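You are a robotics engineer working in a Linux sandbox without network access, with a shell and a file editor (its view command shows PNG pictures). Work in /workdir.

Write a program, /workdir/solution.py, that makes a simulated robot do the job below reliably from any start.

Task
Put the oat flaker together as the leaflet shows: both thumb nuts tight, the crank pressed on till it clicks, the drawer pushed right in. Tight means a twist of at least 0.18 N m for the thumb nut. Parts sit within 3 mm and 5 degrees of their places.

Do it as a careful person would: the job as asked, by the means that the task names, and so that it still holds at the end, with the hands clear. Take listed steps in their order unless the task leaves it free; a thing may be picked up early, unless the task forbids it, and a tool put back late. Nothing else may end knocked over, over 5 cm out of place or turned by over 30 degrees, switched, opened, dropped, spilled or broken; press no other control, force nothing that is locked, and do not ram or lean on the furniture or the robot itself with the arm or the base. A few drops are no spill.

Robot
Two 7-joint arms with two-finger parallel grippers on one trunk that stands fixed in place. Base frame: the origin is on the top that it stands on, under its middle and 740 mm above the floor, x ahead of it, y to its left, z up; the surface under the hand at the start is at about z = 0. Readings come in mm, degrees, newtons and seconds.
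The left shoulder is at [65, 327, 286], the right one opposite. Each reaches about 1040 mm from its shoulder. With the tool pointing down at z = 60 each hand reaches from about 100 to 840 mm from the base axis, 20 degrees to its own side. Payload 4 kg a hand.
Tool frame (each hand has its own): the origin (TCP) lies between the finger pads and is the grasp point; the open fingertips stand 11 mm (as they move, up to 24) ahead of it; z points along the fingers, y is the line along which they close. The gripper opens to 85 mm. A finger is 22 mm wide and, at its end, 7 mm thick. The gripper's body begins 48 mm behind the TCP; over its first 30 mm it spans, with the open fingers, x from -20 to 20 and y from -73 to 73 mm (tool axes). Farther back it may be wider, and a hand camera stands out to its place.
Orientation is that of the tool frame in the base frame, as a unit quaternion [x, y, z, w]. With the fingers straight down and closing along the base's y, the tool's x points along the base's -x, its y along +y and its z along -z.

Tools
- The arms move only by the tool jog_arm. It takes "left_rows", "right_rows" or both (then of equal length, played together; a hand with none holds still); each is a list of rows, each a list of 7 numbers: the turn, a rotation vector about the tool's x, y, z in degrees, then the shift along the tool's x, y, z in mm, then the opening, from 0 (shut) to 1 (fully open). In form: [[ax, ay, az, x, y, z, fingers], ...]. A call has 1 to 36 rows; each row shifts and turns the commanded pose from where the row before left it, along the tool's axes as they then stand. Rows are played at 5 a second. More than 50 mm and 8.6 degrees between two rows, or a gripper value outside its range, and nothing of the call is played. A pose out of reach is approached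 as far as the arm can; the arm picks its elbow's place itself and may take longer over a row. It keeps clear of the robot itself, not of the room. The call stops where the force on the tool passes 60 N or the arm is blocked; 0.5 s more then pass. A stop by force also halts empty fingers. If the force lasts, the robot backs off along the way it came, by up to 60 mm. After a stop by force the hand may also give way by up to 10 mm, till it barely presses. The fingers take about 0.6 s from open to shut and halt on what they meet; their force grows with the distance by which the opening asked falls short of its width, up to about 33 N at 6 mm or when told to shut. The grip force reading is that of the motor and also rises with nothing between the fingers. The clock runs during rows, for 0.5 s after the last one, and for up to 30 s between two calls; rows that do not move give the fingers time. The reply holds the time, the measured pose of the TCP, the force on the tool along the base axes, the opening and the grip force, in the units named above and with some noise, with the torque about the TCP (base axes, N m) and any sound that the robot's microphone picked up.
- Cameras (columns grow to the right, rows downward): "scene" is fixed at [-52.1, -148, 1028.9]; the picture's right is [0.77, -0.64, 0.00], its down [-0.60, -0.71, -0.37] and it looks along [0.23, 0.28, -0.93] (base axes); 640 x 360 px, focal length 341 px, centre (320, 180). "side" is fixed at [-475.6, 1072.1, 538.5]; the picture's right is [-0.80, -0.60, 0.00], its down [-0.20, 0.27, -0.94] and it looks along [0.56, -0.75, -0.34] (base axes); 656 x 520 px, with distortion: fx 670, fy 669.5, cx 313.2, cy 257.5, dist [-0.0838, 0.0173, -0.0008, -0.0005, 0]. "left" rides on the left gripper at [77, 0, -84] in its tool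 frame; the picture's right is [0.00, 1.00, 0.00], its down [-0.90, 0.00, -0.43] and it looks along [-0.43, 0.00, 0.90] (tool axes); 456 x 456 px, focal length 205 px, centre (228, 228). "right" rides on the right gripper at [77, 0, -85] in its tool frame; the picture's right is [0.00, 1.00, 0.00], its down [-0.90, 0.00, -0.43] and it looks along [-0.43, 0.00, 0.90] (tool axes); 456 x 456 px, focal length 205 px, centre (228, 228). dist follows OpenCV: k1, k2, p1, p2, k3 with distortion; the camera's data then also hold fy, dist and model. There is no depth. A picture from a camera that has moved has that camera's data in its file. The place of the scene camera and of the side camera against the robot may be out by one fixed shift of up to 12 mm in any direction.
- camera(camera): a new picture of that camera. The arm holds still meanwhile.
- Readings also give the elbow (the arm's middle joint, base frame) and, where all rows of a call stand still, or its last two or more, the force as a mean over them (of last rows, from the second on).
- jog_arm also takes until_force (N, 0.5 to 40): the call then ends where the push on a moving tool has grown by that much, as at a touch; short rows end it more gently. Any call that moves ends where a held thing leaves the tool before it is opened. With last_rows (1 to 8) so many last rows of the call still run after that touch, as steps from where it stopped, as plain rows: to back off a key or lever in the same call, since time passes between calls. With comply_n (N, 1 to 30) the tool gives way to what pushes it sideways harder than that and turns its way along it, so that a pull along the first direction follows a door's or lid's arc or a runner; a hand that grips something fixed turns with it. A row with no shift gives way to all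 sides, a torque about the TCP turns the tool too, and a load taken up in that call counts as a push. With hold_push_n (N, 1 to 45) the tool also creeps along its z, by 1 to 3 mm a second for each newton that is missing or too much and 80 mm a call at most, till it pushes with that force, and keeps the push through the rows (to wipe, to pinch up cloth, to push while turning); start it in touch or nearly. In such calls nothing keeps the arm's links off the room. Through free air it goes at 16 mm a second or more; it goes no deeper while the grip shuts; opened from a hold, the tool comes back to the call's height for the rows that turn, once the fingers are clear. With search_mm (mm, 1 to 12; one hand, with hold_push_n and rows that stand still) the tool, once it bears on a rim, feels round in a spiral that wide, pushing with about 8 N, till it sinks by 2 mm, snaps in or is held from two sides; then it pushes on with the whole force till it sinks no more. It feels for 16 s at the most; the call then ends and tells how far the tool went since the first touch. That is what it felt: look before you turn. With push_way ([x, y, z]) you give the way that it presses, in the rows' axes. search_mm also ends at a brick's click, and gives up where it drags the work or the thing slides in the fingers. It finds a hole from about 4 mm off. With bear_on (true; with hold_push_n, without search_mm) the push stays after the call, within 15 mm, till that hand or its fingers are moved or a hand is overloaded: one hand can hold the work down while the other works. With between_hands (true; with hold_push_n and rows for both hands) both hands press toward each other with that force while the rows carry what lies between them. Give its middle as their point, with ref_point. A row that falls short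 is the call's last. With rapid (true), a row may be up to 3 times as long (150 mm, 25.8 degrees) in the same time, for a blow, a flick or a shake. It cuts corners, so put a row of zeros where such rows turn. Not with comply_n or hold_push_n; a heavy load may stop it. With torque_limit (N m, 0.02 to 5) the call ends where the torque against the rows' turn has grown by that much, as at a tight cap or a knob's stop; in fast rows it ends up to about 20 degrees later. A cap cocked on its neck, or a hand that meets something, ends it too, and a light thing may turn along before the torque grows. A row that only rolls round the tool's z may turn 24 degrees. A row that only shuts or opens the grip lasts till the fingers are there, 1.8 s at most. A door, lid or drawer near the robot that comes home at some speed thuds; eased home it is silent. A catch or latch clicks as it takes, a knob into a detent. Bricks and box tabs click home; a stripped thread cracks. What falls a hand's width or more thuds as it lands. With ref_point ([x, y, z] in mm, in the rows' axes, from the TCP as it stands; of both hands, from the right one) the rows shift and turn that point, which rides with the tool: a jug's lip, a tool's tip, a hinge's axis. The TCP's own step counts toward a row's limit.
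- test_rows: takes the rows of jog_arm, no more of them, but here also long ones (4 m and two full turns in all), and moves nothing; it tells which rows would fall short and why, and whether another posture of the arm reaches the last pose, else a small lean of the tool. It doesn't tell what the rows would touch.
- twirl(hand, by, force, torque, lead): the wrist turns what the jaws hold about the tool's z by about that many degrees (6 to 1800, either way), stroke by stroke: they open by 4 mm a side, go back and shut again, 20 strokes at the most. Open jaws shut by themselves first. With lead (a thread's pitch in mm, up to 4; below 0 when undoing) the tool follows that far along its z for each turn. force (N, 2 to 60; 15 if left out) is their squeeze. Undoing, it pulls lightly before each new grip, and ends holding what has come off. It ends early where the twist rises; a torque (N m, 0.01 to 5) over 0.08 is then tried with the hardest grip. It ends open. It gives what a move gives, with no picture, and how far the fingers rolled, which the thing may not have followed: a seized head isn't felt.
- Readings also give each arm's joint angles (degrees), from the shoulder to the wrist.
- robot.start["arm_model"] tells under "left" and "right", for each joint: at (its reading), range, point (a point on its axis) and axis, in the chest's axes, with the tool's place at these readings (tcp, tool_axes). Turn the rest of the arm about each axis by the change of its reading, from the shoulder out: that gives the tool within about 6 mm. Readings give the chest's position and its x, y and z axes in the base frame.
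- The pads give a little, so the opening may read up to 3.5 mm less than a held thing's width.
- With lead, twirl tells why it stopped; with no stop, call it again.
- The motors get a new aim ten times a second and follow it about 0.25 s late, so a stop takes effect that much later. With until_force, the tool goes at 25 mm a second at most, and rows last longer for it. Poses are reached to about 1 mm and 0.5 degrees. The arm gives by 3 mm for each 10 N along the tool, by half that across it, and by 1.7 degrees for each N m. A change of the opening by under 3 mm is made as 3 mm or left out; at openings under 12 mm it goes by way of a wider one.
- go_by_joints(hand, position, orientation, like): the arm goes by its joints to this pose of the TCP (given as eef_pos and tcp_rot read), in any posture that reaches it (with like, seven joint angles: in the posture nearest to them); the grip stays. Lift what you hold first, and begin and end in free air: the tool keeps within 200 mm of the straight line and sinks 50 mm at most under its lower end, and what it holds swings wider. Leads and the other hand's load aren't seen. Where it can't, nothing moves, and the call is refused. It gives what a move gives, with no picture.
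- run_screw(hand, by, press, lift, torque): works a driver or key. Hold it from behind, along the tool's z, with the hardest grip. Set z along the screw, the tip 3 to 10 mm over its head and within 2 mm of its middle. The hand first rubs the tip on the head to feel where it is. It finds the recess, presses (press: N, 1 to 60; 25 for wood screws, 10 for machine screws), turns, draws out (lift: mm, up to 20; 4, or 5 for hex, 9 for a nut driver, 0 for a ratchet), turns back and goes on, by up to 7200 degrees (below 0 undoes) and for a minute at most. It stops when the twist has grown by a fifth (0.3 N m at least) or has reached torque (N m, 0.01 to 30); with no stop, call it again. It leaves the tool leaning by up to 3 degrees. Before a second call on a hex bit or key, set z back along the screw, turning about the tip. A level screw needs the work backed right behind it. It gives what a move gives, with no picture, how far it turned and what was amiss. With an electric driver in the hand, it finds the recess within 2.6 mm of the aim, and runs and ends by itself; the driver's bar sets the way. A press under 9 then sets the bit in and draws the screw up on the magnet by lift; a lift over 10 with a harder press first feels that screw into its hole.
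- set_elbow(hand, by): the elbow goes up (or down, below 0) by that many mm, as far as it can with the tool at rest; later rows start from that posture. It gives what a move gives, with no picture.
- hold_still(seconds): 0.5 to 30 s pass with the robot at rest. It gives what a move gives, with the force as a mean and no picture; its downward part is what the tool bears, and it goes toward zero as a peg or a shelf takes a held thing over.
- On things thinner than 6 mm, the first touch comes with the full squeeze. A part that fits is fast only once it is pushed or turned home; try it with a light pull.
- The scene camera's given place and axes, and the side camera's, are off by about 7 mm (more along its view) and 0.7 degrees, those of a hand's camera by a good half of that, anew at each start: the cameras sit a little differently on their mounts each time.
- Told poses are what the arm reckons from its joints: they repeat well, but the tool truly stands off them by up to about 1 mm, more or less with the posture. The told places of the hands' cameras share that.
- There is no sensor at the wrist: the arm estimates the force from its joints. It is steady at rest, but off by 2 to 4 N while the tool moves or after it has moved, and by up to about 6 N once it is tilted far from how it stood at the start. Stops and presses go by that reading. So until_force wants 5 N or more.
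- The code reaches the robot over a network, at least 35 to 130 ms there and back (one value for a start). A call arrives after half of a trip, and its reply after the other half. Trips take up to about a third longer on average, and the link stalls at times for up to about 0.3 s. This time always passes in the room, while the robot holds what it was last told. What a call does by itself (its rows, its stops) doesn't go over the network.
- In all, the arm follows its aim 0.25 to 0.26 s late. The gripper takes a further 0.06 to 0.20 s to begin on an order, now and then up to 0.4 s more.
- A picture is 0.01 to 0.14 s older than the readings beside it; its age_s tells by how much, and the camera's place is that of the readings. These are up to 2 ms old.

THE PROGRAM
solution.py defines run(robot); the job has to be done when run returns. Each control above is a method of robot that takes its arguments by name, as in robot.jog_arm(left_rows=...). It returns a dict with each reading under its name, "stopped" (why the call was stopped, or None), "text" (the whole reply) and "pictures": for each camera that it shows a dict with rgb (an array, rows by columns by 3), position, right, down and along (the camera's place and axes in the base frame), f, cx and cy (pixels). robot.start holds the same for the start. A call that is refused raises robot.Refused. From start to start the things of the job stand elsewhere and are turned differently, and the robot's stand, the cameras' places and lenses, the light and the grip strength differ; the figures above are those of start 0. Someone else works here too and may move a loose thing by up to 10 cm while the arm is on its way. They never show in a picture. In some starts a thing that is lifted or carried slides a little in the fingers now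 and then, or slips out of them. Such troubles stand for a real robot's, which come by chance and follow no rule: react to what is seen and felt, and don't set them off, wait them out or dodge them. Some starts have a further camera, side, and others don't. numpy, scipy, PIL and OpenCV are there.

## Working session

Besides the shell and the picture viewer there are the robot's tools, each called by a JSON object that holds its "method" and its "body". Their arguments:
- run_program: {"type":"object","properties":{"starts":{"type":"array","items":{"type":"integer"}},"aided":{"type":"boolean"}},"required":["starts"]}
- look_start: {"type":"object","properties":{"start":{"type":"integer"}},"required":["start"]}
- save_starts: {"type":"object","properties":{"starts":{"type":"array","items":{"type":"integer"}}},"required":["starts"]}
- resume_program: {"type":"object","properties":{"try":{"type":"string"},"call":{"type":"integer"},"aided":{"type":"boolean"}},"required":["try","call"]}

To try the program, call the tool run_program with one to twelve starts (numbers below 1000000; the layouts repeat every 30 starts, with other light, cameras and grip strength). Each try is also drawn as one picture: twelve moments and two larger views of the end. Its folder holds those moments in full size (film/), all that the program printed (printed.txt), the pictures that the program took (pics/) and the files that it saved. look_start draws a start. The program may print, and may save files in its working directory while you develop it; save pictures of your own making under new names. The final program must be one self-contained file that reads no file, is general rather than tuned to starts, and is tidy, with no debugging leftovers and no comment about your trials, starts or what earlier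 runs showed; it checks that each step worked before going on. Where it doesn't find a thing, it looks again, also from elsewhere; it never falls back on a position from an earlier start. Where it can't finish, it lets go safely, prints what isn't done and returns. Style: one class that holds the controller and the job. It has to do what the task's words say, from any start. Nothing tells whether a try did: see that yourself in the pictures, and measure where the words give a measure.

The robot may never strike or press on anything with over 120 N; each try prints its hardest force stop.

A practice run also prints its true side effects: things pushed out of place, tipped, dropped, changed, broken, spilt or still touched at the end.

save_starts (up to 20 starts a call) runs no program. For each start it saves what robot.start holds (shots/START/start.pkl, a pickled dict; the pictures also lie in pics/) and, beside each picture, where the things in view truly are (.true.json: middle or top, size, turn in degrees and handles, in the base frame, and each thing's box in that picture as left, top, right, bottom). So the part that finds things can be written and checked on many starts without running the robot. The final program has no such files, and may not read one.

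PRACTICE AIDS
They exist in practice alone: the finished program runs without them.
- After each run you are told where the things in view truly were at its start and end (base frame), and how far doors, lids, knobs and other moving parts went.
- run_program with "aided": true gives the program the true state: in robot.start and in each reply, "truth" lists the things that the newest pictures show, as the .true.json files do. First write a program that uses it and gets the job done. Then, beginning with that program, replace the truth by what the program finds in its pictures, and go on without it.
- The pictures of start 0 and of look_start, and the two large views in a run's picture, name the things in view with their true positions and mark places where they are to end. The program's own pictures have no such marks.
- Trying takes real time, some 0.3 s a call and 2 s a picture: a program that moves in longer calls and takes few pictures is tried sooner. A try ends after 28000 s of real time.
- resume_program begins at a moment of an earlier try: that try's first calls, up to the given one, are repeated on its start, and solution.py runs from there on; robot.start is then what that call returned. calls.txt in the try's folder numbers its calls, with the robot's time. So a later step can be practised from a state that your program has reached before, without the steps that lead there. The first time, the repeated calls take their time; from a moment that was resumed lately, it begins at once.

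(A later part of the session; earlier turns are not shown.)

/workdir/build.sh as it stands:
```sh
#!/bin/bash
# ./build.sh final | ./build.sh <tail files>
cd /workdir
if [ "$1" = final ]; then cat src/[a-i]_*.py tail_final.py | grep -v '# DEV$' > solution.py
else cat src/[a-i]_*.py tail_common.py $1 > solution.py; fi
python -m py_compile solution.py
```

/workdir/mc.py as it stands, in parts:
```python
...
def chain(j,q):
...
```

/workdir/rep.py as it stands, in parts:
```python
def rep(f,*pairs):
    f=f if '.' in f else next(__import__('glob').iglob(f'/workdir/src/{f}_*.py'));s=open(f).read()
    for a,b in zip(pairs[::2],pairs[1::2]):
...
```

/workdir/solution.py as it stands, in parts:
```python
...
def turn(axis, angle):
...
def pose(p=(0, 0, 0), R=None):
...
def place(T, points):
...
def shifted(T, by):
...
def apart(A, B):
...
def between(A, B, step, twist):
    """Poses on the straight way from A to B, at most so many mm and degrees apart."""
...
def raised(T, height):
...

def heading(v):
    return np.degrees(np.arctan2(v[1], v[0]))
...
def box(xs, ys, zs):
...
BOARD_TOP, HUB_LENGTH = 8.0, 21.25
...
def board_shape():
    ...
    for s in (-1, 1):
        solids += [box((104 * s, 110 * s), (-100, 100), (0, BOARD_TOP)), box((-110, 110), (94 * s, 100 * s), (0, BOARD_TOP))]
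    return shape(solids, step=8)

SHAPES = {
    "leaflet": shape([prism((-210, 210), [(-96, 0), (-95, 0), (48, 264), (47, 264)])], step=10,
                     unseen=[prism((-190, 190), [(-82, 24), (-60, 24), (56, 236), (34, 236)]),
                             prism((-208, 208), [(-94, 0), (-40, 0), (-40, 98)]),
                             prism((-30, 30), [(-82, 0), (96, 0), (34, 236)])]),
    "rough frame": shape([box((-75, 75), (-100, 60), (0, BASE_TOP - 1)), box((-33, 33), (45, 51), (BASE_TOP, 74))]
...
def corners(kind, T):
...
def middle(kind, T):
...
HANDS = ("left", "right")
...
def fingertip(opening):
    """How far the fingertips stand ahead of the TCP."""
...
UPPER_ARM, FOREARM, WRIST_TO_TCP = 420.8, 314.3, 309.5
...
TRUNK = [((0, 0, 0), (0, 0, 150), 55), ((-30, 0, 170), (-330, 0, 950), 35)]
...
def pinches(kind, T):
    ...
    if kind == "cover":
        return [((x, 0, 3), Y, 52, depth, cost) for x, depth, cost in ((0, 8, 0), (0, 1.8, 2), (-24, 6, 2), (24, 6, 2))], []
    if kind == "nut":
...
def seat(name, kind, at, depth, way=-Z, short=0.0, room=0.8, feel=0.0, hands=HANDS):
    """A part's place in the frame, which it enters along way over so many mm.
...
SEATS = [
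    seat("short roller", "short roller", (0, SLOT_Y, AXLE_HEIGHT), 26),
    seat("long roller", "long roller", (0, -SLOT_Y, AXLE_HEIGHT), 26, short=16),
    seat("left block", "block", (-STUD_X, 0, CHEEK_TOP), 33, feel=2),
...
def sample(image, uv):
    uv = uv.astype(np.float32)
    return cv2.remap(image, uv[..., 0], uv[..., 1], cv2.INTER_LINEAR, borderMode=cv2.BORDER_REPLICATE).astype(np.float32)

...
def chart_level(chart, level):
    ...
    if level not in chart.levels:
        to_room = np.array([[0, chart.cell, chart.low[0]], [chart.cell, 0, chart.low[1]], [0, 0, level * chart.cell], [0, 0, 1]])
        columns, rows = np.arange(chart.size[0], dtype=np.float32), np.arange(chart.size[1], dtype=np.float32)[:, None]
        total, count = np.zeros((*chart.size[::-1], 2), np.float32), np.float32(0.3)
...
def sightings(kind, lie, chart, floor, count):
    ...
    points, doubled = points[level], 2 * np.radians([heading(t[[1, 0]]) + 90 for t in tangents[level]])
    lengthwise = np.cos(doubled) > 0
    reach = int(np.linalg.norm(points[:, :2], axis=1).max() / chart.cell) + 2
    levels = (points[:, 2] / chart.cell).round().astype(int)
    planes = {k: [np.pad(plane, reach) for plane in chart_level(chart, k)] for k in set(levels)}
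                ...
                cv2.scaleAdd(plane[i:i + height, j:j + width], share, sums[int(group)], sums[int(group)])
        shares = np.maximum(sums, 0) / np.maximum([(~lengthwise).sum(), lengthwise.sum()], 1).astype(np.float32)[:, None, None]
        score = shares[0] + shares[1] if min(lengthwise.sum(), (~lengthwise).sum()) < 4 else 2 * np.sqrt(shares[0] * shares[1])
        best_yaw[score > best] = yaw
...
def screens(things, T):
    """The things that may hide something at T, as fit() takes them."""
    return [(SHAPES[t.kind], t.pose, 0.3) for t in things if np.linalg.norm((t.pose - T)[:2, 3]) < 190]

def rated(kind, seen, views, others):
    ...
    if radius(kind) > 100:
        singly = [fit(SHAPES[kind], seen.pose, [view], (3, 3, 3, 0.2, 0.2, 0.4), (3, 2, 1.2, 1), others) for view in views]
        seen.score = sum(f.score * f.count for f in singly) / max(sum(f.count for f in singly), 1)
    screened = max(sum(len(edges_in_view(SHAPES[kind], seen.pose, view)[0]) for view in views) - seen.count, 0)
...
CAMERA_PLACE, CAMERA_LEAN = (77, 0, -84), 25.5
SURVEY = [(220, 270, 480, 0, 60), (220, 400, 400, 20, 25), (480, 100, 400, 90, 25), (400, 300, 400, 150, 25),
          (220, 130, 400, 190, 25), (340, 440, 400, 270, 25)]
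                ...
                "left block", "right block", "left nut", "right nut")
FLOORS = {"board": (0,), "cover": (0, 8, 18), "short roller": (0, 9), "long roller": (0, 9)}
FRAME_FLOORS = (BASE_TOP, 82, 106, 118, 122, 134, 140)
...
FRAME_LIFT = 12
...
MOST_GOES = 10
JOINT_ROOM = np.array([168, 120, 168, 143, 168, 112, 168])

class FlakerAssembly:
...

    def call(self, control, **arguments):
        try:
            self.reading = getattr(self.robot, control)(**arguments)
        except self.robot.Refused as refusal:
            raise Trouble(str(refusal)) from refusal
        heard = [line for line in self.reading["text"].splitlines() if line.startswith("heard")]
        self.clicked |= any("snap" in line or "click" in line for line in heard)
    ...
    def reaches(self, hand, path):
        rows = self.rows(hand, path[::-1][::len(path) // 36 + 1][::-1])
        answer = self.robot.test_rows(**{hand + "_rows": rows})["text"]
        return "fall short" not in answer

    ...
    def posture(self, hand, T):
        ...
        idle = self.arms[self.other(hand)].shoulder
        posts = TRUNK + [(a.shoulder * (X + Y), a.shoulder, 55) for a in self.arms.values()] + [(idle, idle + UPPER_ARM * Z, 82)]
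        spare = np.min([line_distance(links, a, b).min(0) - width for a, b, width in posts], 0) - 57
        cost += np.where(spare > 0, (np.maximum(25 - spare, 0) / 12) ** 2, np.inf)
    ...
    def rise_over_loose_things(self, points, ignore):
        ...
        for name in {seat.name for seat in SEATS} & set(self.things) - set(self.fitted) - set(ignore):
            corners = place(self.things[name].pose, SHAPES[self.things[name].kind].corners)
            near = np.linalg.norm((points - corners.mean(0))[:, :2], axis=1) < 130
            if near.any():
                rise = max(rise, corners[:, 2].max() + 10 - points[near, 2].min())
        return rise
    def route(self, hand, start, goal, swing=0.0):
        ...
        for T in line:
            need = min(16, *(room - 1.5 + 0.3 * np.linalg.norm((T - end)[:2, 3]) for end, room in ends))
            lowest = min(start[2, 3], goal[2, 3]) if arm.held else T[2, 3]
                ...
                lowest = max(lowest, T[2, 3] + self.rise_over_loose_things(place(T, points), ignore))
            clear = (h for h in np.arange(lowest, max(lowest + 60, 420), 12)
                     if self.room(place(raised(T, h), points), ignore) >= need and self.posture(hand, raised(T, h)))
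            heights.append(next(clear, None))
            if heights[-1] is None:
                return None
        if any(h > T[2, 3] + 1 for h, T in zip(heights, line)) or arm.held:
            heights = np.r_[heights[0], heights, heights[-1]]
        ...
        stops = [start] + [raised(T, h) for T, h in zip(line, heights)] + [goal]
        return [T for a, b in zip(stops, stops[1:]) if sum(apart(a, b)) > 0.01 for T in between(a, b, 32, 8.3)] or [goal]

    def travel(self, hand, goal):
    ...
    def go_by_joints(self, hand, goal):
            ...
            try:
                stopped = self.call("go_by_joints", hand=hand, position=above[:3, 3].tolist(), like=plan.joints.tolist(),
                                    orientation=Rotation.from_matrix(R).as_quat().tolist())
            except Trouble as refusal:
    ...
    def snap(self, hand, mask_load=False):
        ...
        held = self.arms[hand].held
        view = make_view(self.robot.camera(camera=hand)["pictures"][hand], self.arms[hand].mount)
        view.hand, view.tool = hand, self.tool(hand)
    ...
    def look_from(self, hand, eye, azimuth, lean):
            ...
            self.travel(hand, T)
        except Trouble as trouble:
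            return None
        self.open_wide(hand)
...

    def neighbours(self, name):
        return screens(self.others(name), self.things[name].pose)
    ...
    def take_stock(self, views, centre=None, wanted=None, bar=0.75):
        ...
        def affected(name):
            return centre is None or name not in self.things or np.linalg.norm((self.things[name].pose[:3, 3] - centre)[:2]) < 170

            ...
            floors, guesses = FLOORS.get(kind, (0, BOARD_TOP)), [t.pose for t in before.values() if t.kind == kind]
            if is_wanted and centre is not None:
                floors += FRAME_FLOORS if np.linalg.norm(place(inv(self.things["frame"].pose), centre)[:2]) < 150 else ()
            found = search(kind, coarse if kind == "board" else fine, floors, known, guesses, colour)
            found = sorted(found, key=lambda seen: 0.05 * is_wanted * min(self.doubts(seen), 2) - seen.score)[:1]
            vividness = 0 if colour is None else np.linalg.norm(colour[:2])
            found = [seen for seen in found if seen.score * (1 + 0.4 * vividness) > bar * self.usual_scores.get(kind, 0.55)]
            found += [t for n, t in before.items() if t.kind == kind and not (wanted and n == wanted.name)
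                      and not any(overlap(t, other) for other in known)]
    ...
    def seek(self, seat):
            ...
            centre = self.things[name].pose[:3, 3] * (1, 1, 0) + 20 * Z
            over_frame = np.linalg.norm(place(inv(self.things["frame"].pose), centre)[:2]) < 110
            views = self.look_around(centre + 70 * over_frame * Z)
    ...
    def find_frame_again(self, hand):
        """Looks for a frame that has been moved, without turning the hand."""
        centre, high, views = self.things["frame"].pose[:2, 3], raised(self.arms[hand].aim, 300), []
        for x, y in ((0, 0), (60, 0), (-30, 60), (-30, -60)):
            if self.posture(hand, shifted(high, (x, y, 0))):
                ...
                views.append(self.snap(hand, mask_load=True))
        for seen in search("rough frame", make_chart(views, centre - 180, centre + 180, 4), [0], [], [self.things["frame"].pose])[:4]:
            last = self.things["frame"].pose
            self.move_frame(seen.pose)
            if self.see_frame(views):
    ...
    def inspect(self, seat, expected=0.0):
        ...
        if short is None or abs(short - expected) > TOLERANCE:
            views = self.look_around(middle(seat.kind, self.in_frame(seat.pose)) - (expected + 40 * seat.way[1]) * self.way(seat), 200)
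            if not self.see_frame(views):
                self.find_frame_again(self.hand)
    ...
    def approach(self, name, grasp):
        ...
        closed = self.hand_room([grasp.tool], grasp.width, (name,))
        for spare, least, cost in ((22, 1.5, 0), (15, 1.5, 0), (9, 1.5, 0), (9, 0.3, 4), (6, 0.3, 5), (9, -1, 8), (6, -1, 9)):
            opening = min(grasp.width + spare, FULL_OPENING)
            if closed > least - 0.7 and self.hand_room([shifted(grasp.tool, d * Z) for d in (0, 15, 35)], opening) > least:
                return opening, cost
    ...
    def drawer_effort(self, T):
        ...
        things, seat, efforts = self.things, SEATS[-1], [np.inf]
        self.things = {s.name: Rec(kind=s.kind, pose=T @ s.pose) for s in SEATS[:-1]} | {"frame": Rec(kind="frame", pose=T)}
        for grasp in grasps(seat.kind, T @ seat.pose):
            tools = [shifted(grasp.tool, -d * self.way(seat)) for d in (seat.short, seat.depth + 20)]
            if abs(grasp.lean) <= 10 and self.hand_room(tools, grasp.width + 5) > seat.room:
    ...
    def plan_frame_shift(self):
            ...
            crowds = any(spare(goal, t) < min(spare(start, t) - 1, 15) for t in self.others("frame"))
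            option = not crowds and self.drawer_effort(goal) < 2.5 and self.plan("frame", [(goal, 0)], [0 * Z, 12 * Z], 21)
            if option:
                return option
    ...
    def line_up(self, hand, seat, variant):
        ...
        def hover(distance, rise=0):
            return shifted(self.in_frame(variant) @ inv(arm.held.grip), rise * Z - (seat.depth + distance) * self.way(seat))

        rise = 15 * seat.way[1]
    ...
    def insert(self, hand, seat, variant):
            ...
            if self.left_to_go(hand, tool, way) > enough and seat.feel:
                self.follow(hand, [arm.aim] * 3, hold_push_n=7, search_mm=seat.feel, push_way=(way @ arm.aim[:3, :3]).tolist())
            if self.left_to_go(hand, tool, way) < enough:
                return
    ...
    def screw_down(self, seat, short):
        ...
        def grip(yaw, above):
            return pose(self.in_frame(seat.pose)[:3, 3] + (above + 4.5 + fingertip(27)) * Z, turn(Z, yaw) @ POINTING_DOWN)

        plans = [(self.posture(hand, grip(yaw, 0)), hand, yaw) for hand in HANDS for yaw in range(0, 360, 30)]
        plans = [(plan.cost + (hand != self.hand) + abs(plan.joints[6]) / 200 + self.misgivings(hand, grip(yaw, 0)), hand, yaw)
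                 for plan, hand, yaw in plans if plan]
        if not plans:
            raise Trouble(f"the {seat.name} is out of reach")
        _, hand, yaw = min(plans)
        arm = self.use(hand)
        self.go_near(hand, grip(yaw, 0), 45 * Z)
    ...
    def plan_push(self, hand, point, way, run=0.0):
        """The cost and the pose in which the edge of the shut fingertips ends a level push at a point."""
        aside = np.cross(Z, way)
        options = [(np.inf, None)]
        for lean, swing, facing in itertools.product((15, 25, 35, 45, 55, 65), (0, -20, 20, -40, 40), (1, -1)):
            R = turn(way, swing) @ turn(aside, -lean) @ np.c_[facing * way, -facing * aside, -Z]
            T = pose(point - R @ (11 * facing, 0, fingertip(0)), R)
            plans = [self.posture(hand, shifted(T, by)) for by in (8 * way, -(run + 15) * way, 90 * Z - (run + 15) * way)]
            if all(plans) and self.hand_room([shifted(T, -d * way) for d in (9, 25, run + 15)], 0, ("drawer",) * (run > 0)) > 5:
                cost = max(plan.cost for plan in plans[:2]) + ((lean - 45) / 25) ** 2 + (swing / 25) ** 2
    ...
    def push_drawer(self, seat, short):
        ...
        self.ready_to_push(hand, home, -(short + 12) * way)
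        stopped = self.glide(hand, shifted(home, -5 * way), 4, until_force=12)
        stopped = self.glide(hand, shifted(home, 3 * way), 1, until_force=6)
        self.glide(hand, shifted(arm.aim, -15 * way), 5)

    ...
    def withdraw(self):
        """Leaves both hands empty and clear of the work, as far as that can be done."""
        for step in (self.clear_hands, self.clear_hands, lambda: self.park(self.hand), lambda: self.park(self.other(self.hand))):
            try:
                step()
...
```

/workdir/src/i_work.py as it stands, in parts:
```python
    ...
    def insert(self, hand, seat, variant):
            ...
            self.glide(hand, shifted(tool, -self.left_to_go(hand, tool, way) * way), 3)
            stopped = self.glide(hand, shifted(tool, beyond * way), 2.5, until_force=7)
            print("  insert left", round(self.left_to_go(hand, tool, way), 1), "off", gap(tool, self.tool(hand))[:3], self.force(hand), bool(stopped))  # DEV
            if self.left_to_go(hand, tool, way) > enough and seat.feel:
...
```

```bash
cd /workdir && cp -r src tmp/src_before_tidy && cat > tmp/p.py <<'E'
import sys;sys.path.insert(0,'/workdir')
from rep import *
rep('a','''def heading(v):''','''def level_distance(a, b):
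    return np.linalg.norm(np.subtract(a[:2], b[:2]))


def heading(v):''')
rep('b','''        solids += [box((104 * s, 110 * s), (-100, 100), (0, BOARD_TOP)), box((-110, 110), (94 * s, 100 * s), (0, BOARD_TOP))]''',
'''        solids += [box((104 * s, 110 * s), (-100, 100), (0, BOARD_TOP)),
                   box((-110, 110), (94 * s, 100 * s), (0, BOARD_TOP))]''',
'''        return [((x, 0, 3), Y, 52, depth, cost) for x, depth, cost in ((0, 8, 0), (0, 1.8, 2), (-24, 6, 2), (24, 6, 2))], []''',
'''        places = (0, 8, 0), (0, 1.8, 2), (-24, 6, 2), (24, 6, 2)
        return [((x, 0, 3), Y, 52, depth, cost) for x, depth, cost in places], []''')
rep('c','''    return cv2.remap(image, uv[..., 0], uv[..., 1], cv2.INTER_LINEAR, borderMode=cv2.BORDER_REPLICATE).astype(np.float32)''',
'''    values = cv2.remap(image, uv[..., 0], uv[..., 1], cv2.INTER_LINEAR, borderMode=cv2.BORDER_REPLICATE)
    return values.astype(np.float32)''')
rep('d','''        to_room = np.array([[0, chart.cell, chart.low[0]], [chart.cell, 0, chart.low[1]], [0, 0, level * chart.cell], [0, 0, 1]])''',
'''        to_room = np.array([[0, chart.cell, chart.low[0]], [chart.cell, 0, chart.low[1]],
                            [0, 0, level * chart.cell], [0, 0, 1]])''',
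'''    lengthwise = np.cos(doubled) > 0
''','''    lengthwise = np.cos(doubled) > 0
    group_sizes = np.float32([(~lengthwise).sum(), lengthwise.sum()])
''',
'''np.maximum([(~lengthwise).sum(), lengthwise.sum()], 1).astype(np.float32)[:, None, None]''','''np.maximum(group_sizes, 1)[:, None, None]''',
'''if min(lengthwise.sum(), (~lengthwise).sum()) < 4 else''','''if group_sizes.min() < 4 else''',
'''        singly = [fit(SHAPES[kind], seen.pose, [view], (3, 3, 3, 0.2, 0.2, 0.4), (3, 2, 1.2, 1), others) for view in views]''',
'''        singly = [fit(SHAPES[kind], seen.pose, [view], (3, 3, 3, 0.2, 0.2, 0.4), (3, 2, 1.2, 1), others)
                  for view in views]''',
'''np.linalg.norm((t.pose - T)[:2, 3]) < 190''','''level_distance(t.pose[:, 3], T[:, 3]) < 190''')
rep('f','''        posts = TRUNK + [(a.shoulder * (X + Y), a.shoulder, 55) for a in self.arms.values()] + [(idle, idle + UPPER_ARM * Z, 82)]
''','''        posts = TRUNK + [(idle, idle + UPPER_ARM * Z, 82)]
        posts += [(a.shoulder * (X + Y), a.shoulder, 55) for a in self.arms.values()]
''',
'''np.linalg.norm((T - end)[:2, 3])''','''level_distance(T[:, 3], end[:, 3])''',
'''            clear = (h for h in np.arange(lowest, max(lowest + 60, 420), 12)
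                     if self.room(place(raised(T, h), points), ignore) >= need and self.posture(hand, raised(T, h)))
            heights.append(next(clear, None))
            if heights[-1] is None:
                return None
''','''            clear, again = itertools.tee(h for h in np.arange(lowest, max(lowest + 60, 420), 12)
                                         if self.room(place(raised(T, h), points), ignore) >= need)
            handy = (h for h in clear if self.posture(hand, raised(T, h)))
            heights.append(next(itertools.chain(handy, again if arm.held else ()), None))
            if heights[-1] is None:
                return None
''',
'''        return [T for a, b in zip(stops, stops[1:]) if sum(apart(a, b)) > 0.01 for T in between(a, b, 32, 8.3)] or [goal]
''','''        legs = [(a, b) for a, b in zip(stops, stops[1:]) if sum(apart(a, b)) > 0.01]
        return [T for a, b in legs for T in between(a, b, 32, 8.3)] or [goal]
''',
'''                stopped = self.call("go_by_joints", hand=hand, position=above[:3, 3].tolist(), like=plan.joints.tolist(),
                                    orientation=Rotation.from_matrix(R).as_quat().tolist())''',
'''                stopped = self.call("go_by_joints", hand=hand, position=above[:3, 3].tolist(),
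                                    orientation=Rotation.from_matrix(R).as_quat().tolist(), like=plan.joints.tolist())''',
'''            corners = place(self.things[name].pose, SHAPES[self.things[name].kind].corners)
            near = np.linalg.norm((points - corners.mean(0))[:, :2], axis=1) < 130
            if near.any():
                rise = max(rise, corners[:, 2].max() + 10 - points[near, 2].min())''',
'''            part = corners(KINDS[name], self.things[name].pose)
            near = np.linalg.norm((points - part.mean(0))[:, :2], axis=1) < 130
            if near.any():
                rise = max(rise, part[:, 2].max() + 10 - points[near, 2].min())''',
'''        answer = self.robot.test_rows(**{hand + "_rows": rows})["text"]
''','''        answer = self.ask("test_rows", **{hand + "_rows": rows})["text"]
''',
'''    def call(self, control, **arguments):
        try:
            self.reading = getattr(self.robot, control)(**arguments)
        except self.robot.Refused as refusal:
            raise Trouble(str(refusal)) from refusal
''','''    def ask(self, control, **arguments):
        try:
            return getattr(self.robot, control)(**arguments)
        except self.robot.Refused as refusal:
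            raise Trouble(str(refusal)) from refusal

    def call(self, control, **arguments):
        """Runs a control that gives readings, and listens for a click; returns why it was stopped, if it was."""
        self.reading = self.ask(control, **arguments)
''')
rep('g','''self.robot.camera(camera=hand)["pictures"]''','''self.ask("camera", camera=hand)["pictures"]''',
'''        except Trouble as trouble:
            print("  LOOK FAILED", trouble)  # DEV''','''        except Trouble:
            print("  LOOK FAILED", __import__("sys").exc_info()[1])  # DEV''',
'''            return centre is None or name not in self.things or np.linalg.norm((self.things[name].pose[:3, 3] - centre)[:2]) < 170''',
'''            return centre is None or name not in self.things or self.distance_from(name, centre) < 170''',
'''            if is_wanted and centre is not None:
                floors += FRAME_FLOORS if np.linalg.norm(place(inv(self.things["frame"].pose), centre)[:2]) < 150 else ()
''','''            if is_wanted and centre is not None and self.distance_from("frame", centre) < 150:
                floors += FRAME_FLOORS
''',
'''            found = [seen for seen in found if seen.score * (1 + 0.4 * vividness) > bar * self.usual_scores.get(kind, 0.55)]
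''','''            least = bar * self.usual_scores.get(kind, 0.55) / (1 + 0.4 * vividness)
            found = [seen for seen in found if seen.score > least]
''',
'''over_frame = np.linalg.norm(place(inv(self.things["frame"].pose), centre)[:2]) < 110''','''over_frame = self.distance_from("frame", centre) < 110''',
'''    def neighbours(self, name):''','''    def distance_from(self, name, point):
        return level_distance(self.things[name].pose[:, 3], point)

    def neighbours(self, name):''',
'''        centre, high, views = self.things["frame"].pose[:2, 3], raised(self.arms[hand].aim, 300), []
''','''        last, high, views = self.things["frame"].pose, raised(self.arms[hand].aim, 300), []
''',
'''        for seen in search("rough frame", make_chart(views, centre - 180, centre + 180, 4), [0], [], [self.things["frame"].pose])[:4]:
            last = self.things["frame"].pose
''','''        chart = make_chart(views, last[:2, 3] - 180, last[:2, 3] + 180, 4)
        for seen in search("rough frame", chart, [0], [], [last])[:4]:
''',
'''            views = self.look_around(middle(seat.kind, self.in_frame(seat.pose)) - (expected + 40 * seat.way[1]) * self.way(seat), 200)
''','''            target = middle(seat.kind, self.in_frame(seat.pose)) - (expected + 40 * seat.way[1]) * self.way(seat)
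            views = self.look_around(target, 200)
''')
rep('h','''        for spare, least, cost in ((22, 1.5, 0), (15, 1.5, 0), (9, 1.5, 0), (9, 0.3, 4), (6, 0.3, 5), (9, -1, 8), (6, -1, 9)):
''','''        descent = [shifted(grasp.tool, d * Z) for d in (0, 15, 35)]
        for spare, least, cost in SQUEEZES:
''',
'''self.hand_room([shifted(grasp.tool, d * Z) for d in (0, 15, 35)], opening) > least''','''self.hand_room(descent, opening) > least''',
'''        self.things = {s.name: Rec(kind=s.kind, pose=T @ s.pose) for s in SEATS[:-1]} | {"frame": Rec(kind="frame", pose=T)}
''','''        self.things = {s.name: Rec(kind=s.kind, pose=T @ s.pose) for s in SEATS[:-1]}
        self.things["frame"] = Rec(kind="frame", pose=T)
''',
'''            option = not crowds and self.drawer_effort(goal) < 2.5 and self.plan("frame", [(goal, 0)], [0 * Z, 12 * Z], 21)
''','''            handy = not crowds and self.drawer_effort(goal) < 2.5
            option = handy and self.plan("frame", [(goal, 0)], [0 * Z, FRAME_LIFT * Z], 21)
''')
rep('f','''JOINT_ROOM =''','''# Ways to open round a part: (opening to spare, least room beside the fingers, cost).
SQUEEZES = ((22, 1.5, 0), (15, 1.5, 0), (9, 1.5, 0), (9, 0.3, 4), (6, 0.3, 5), (9, -1, 8), (6, -1, 9))
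JOINT_ROOM =''',
'''SURVEY = [''','''# Where the left camera looks over the table from (x, y, z, azimuth, lean); the right one mirrors it.
SURVEY = [''',
'''FLOORS = {"board"''','''# The heights of what a thing may lie on: the table, a board or its rests, and the frame's own ledges.
FLOORS = {"board"''')
rep('i','''            return shifted(self.in_frame(variant) @ inv(arm.held.grip), rise * Z - (seat.depth + distance) * self.way(seat))
''','''            seated = self.in_frame(variant) @ inv(arm.held.grip)
            return shifted(seated, rise * Z - (seat.depth + distance) * self.way(seat))
''',
'''search_mm=seat.feel, push_way=''','''search_mm=seat.feel,
                            push_way=''',
'''            return pose(self.in_frame(seat.pose)[:3, 3] + (above + 4.5 + fingertip(27)) * Z, turn(Z, yaw) @ POINTING_DOWN)
''','''            stud = self.in_frame(seat.pose)[:3, 3]
            return pose(stud + (above + 4.5 + fingertip(27)) * Z, turn(Z, yaw) @ POINTING_DOWN)

        def effort(hand, yaw):
            plan = self.posture(hand, grip(yaw, 0))
            if plan is None:
                return np.inf
            return plan.cost + (hand != self.hand) + abs(plan.joints[6]) / 200 + self.misgivings(hand, grip(yaw, 0))
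''',
'''        plans = [(self.posture(hand, grip(yaw, 0)), hand, yaw) for hand in HANDS for yaw in range(0, 360, 30)]
        plans = [(plan.cost + (hand != self.hand) + abs(plan.joints[6]) / 200 + self.misgivings(hand, grip(yaw, 0)), hand, yaw)
                 for plan, hand, yaw in plans if plan]
        if not plans:
            raise Trouble(f"the {seat.name} is out of reach")
        _, hand, yaw = min(plans)
''','''        cost, hand, yaw = min((effort(hand, yaw), hand, yaw) for hand in HANDS for yaw in range(0, 360, 30))
        if cost == np.inf:
            raise Trouble(f"the {seat.name} is out of reach")
''',
'''        aside = np.cross(Z, way)
        options = [(np.inf, None)]
''','''        aside, back, pushed = np.cross(Z, way), -(run + 15) * way, ("drawer",) if run else ()
        options = [(np.inf, None)]
''',
'''(8 * way, -(run + 15) * way, 90 * Z - (run + 15) * way)]''','''(8 * way, back, back + 90 * Z)]''',
'''[shifted(T, -d * way) for d in (9, 25, run + 15)], 0, ("drawer",) * (run > 0)) > 5''','''[shifted(T, by) for by in (-9 * way, -25 * way, back)], 0, pushed) > 5''',
'''        stopped = self.glide(hand, shifted(home, -5 * way), 4, until_force=12)
        print("  drawer", stopped,''','''        self.glide(hand, shifted(home, -5 * way), 4, until_force=12)
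        print("  drawer", self.reading["stopped"],''',
'''        stopped = self.glide(hand, shifted(home, 3 * way), 1, until_force=6)
        print("  drawer", stopped,''','''        self.glide(hand, shifted(home, 3 * way), 1, until_force=6)
        print("  drawer", self.reading["stopped"],''',
'''        for step in (self.clear_hands, self.clear_hands, lambda: self.park(self.hand), lambda: self.park(self.other(self.hand))):
''','''        parking = [lambda: self.park(self.hand), lambda: self.park(self.other(self.hand))]
        for step in [self.clear_hands] * 2 + parking:
''',
'''        except Trouble as trouble:
            print(f"Stopped because {trouble}. Not done''','''        except Exception as trouble:
            print(f"Stopped: {trouble}. Not done''')
E
python tmp/p.py; ./build.sh final; awk 'length>120 {print FILENAME":"FNR": "length}' solution.py
cat > lint.py <<'E'
import ast,re,collections
s=open('solution.py').read();t=ast.parse(s)
words=collections.Counter(re.findall(r'\w+',s))
for n in ast.walk(t):
    if isinstance(n,(ast.FunctionDef,ast.ClassDef)) and words[n.name]<2: print('unused def',n.name)
    if isinstance(n,ast.FunctionDef):
        st={x.id for x in ast.walk(n) if isinstance(x,ast.Name) and isinstance(x.ctx,ast.Store)}|{a.arg for a in n.args.args}|{h.name for h in ast.walk(n) if isinstance(h,ast.ExceptHandler) and h.name}
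        ld={x.id for x in ast.walk(n) if isinstance(x,ast.Name) and isinstance(x.ctx,ast.Load)}
        if st-ld-{'_','self'}: print(n.name,'unused',st-ld-{'_','self'})
loads={x.id for x in ast.walk(t) if isinstance(x,ast.Name) and isinstance(x.ctx,ast.Load)}
attrs={x.attr for x in ast.walk(t) if isinstance(x,ast.Attribute) and isinstance(x.ctx,ast.Load)}
for n in t.body:
    if isinstance(n,ast.Assign):
        for x in ast.walk(n.targets[0]):
            if isinstance(x,ast.Name) and x.id not in loads: print('unused global',x.id)
    if isinstance(n,ast.FunctionDef) and n.name not in loads: print('unused fn',n.name)
    if isinstance(n,ast.ClassDef):
        for m in n.body:
            if isinstance(m,ast.FunctionDef) and m.name not in attrs: print('unused method',m.name)
for n in ast.walk(t):
    if isinstance(n,ast.Call) and getattr(n.func,'id','')=='Rec':
        for k in n.keywords:
            if k.arg not in attrs: print('unused field',k.arg)
import builtins,symtable
top=symtable.symtable(s,'s','exec');g={x.get_name() for x in top.get_symbols() if x.is_assigned() or x.is_imported() or x.is_namespace()}
def walk(tb):
    for x in tb.get_symbols():
        if x.is_global() and x.get_name() not in g and not hasattr(builtins,x.get_name()): print('undefined',x.get_name(),'in',tb.get_name())
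    for c in tb.get_children(): walk(c)
walk(top)
E
python lint.py; grep -n "print(\|truth\|open(" solution.py
```

```text
unused def __init__
insert unused {'stopped'}
unused method __init__
551:def is_open(view, uv):
566:    keep = is_open(view, uv) & (depth > 25) & (np.linalg.norm(run, axis=1) > 0.25 * view.f / depth)
793:    showing = [view for view in views if project(view, point)[1] > 60 and is_open(view, project(view, point)[0])]
813:        pixels.append(sample(view.image, uv[None])[0, is_open(view, uv)])
1692:            print(f"Setback with the frame: {trouble}")
1929:                print(f"Setback with the {seat.name}: {trouble}")
1937:                print(f"Looking again: {trouble}")
1947:                print(f"While withdrawing: {trouble}")
1955:            print("The oat flaker is assembled.")
1957:            print(f"Stopped: {trouble}. Not done: {', '.join(seat.name for seat in self.to_do())}.")
```

```bash
cd /workdir && cat > tmp/p.py <<'E'
import sys;sys.path.insert(0,'/workdir')
from rep import *
rep('i','''            stopped = self.glide(hand, shifted(tool, beyond * way), 2.5, until_force=7)''','''            self.glide(hand, shifted(tool, beyond * way), 2.5, until_force=7)''',
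'self.force(hand), bool(stopped))','self.force(hand), bool(self.reading["stopped"]))')
E
python tmp/p.py; python t4.py 0 13 22 2>&1 | cut -c1-200; cat >> tmp/z2.py <<'E'
S=shifted(g.tool,16*Z);S=nudged(S,np.r_[-4,0,0,0,0,-9.]);print('posture',j.posture(o.hand,S),'route',j.route(o.hand,S,shifted(put,25*Z),sw) is not None)
print(j.plan_drawer_push(52)[:2])
E
python tmp/z2.py 039_start101 71 6 | tail -2; ./build.sh final; python lint.py; sed -n 1,12p t16.py
```

```text
0 cover:l5.1/-30 0.4 3.5 1.5 3s
13 right block:[l15.3/-10@500,-160][r21.2/-36@501,-158][r8.6/-36@500,-160]r0.2/0 drawer:[l3.9/10@485,-129]r0.2/0 1.0 1.6 0.8 38s
22 SHIFT [15.  0. -9.] cover:r4.8/-20 drawer:[l6.5/-30@505,-249]r0.4/0 1.7 4.4 2.1 6s
posture namespace(joints=array([ 77.73,  54.01,  -0.  ,  85.69, -10.69,  76.97,  30.37]), cost=np.float64(3.046545226728141)) route True
(np.float64(1.0815940786551672), 'right')
unused def __init__
unused method __init__
# earlier parts in line-up views
from t14 import *
res={}
for run in sorted(glob.glob('runs/03[245]*')):
    L=open(run+'/log.txt').read().splitlines()
    for l,l2 in zip(L,L[1:]):
        m=re.match(r'  held .*\[v(\d+)\]',l)
        if m and l2.startswith('  frame'):
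            n=int(m[1]);j,vs=at(run[5:],[n]);pr=print;builtins.print=lambda *a:None
            held=lv(f'{run}/v{n:03d}.pkl')[2]['held']['name']
            j.see_frame(vs);builtins.print=pr
            for name in j.fitted:
```

```bash
cd /workdir && cat >> tmp/z2.py <<'E'
P=nudged(t.pose,np.array([1.6,0.25,-0.09,-0.2,-0.06,5.03]));S=shifted(P@g.relative,16*Z)
goal=shifted(put,25*Z)
ch=(j.posture(o.hand,goal).joints-np.array([70.9,57.4,-20.1,82.2,8.9,80.2,24.]))*a.signs;sw=ch[::2]@(1,1,-1,-1)
print('SW',sw,j.posture(o.hand,goal))
for T in sweep(S,goal,sw)[:6]:
    print(T[:3,3],round(j.rise_over_loose_things(place(T,pts),(q.name,))),[(h,round(float(j.room(place(raised(T,h),pts),(q.name,)))),bool(j.posture(o.hand,raised(T,h)))) for h in range(int(T[2,3]),260,36)])
print([ar.shoulder for ar in j.arms.values()])
E
python tmp/z2.py 039_start101 71 6 | tail -8; ls runs/039_start101 | grep -v "^v" ; ls runs/039_start101/pics | head -5
```

```text
SW -64.8438567741741 namespace(joints=array([ 15.99,  57.7 ,  -0.  , 135.79,  34.3 , -70.47,   8.77]), cost=np.float64(0.45510052390688954))
[86.13 37.05 48.24] 24 [(48, 16, False), (84, 25, False), (120, 25, False), (156, 25, False), (192, 25, False), (228, 25, False)]
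[104.41  33.72  48.24] 32 [(48, 15, True), (84, 25, True), (120, 25, True), (156, 25, True), (192, 25, True), (228, 25, True)]
[122.68  30.38  48.23] 44 [(48, 14, True), (84, 25, True), (120, 25, True), (156, 25, True), (192, 25, True), (228, 25, True)]
[140.95  27.05  48.22] 66 [(48, 14, True), (84, 25, True), (120, 25, True), (156, 25, True), (192, 25, True), (228, 25, True)]
[159.23  23.71  48.22] 74 [(48, 13, True), (84, 25, True), (120, 25, True), (156, 25, True), (192, 25, True), (228, 25, True)]
[177.5   20.38  48.21] 75 [(48, 4, True), (84, 20, True), (120, 25, True), (156, 25, True), (192, 25, True), (228, 25, True)]
[array([ 59.9, 330. , 285.7]), array([  59.9, -330. ,  285.7])]
calls.txt
film
film.png
log.txt
pics
printed.txt
solution.py
000_left.json
000_left.png
000_right.json
000_right.png
000_scene.json
```

```bash
cd /workdir && ./build.sh final && cp solution.py tmp/final_v1.py
```

```text
(no output)
```

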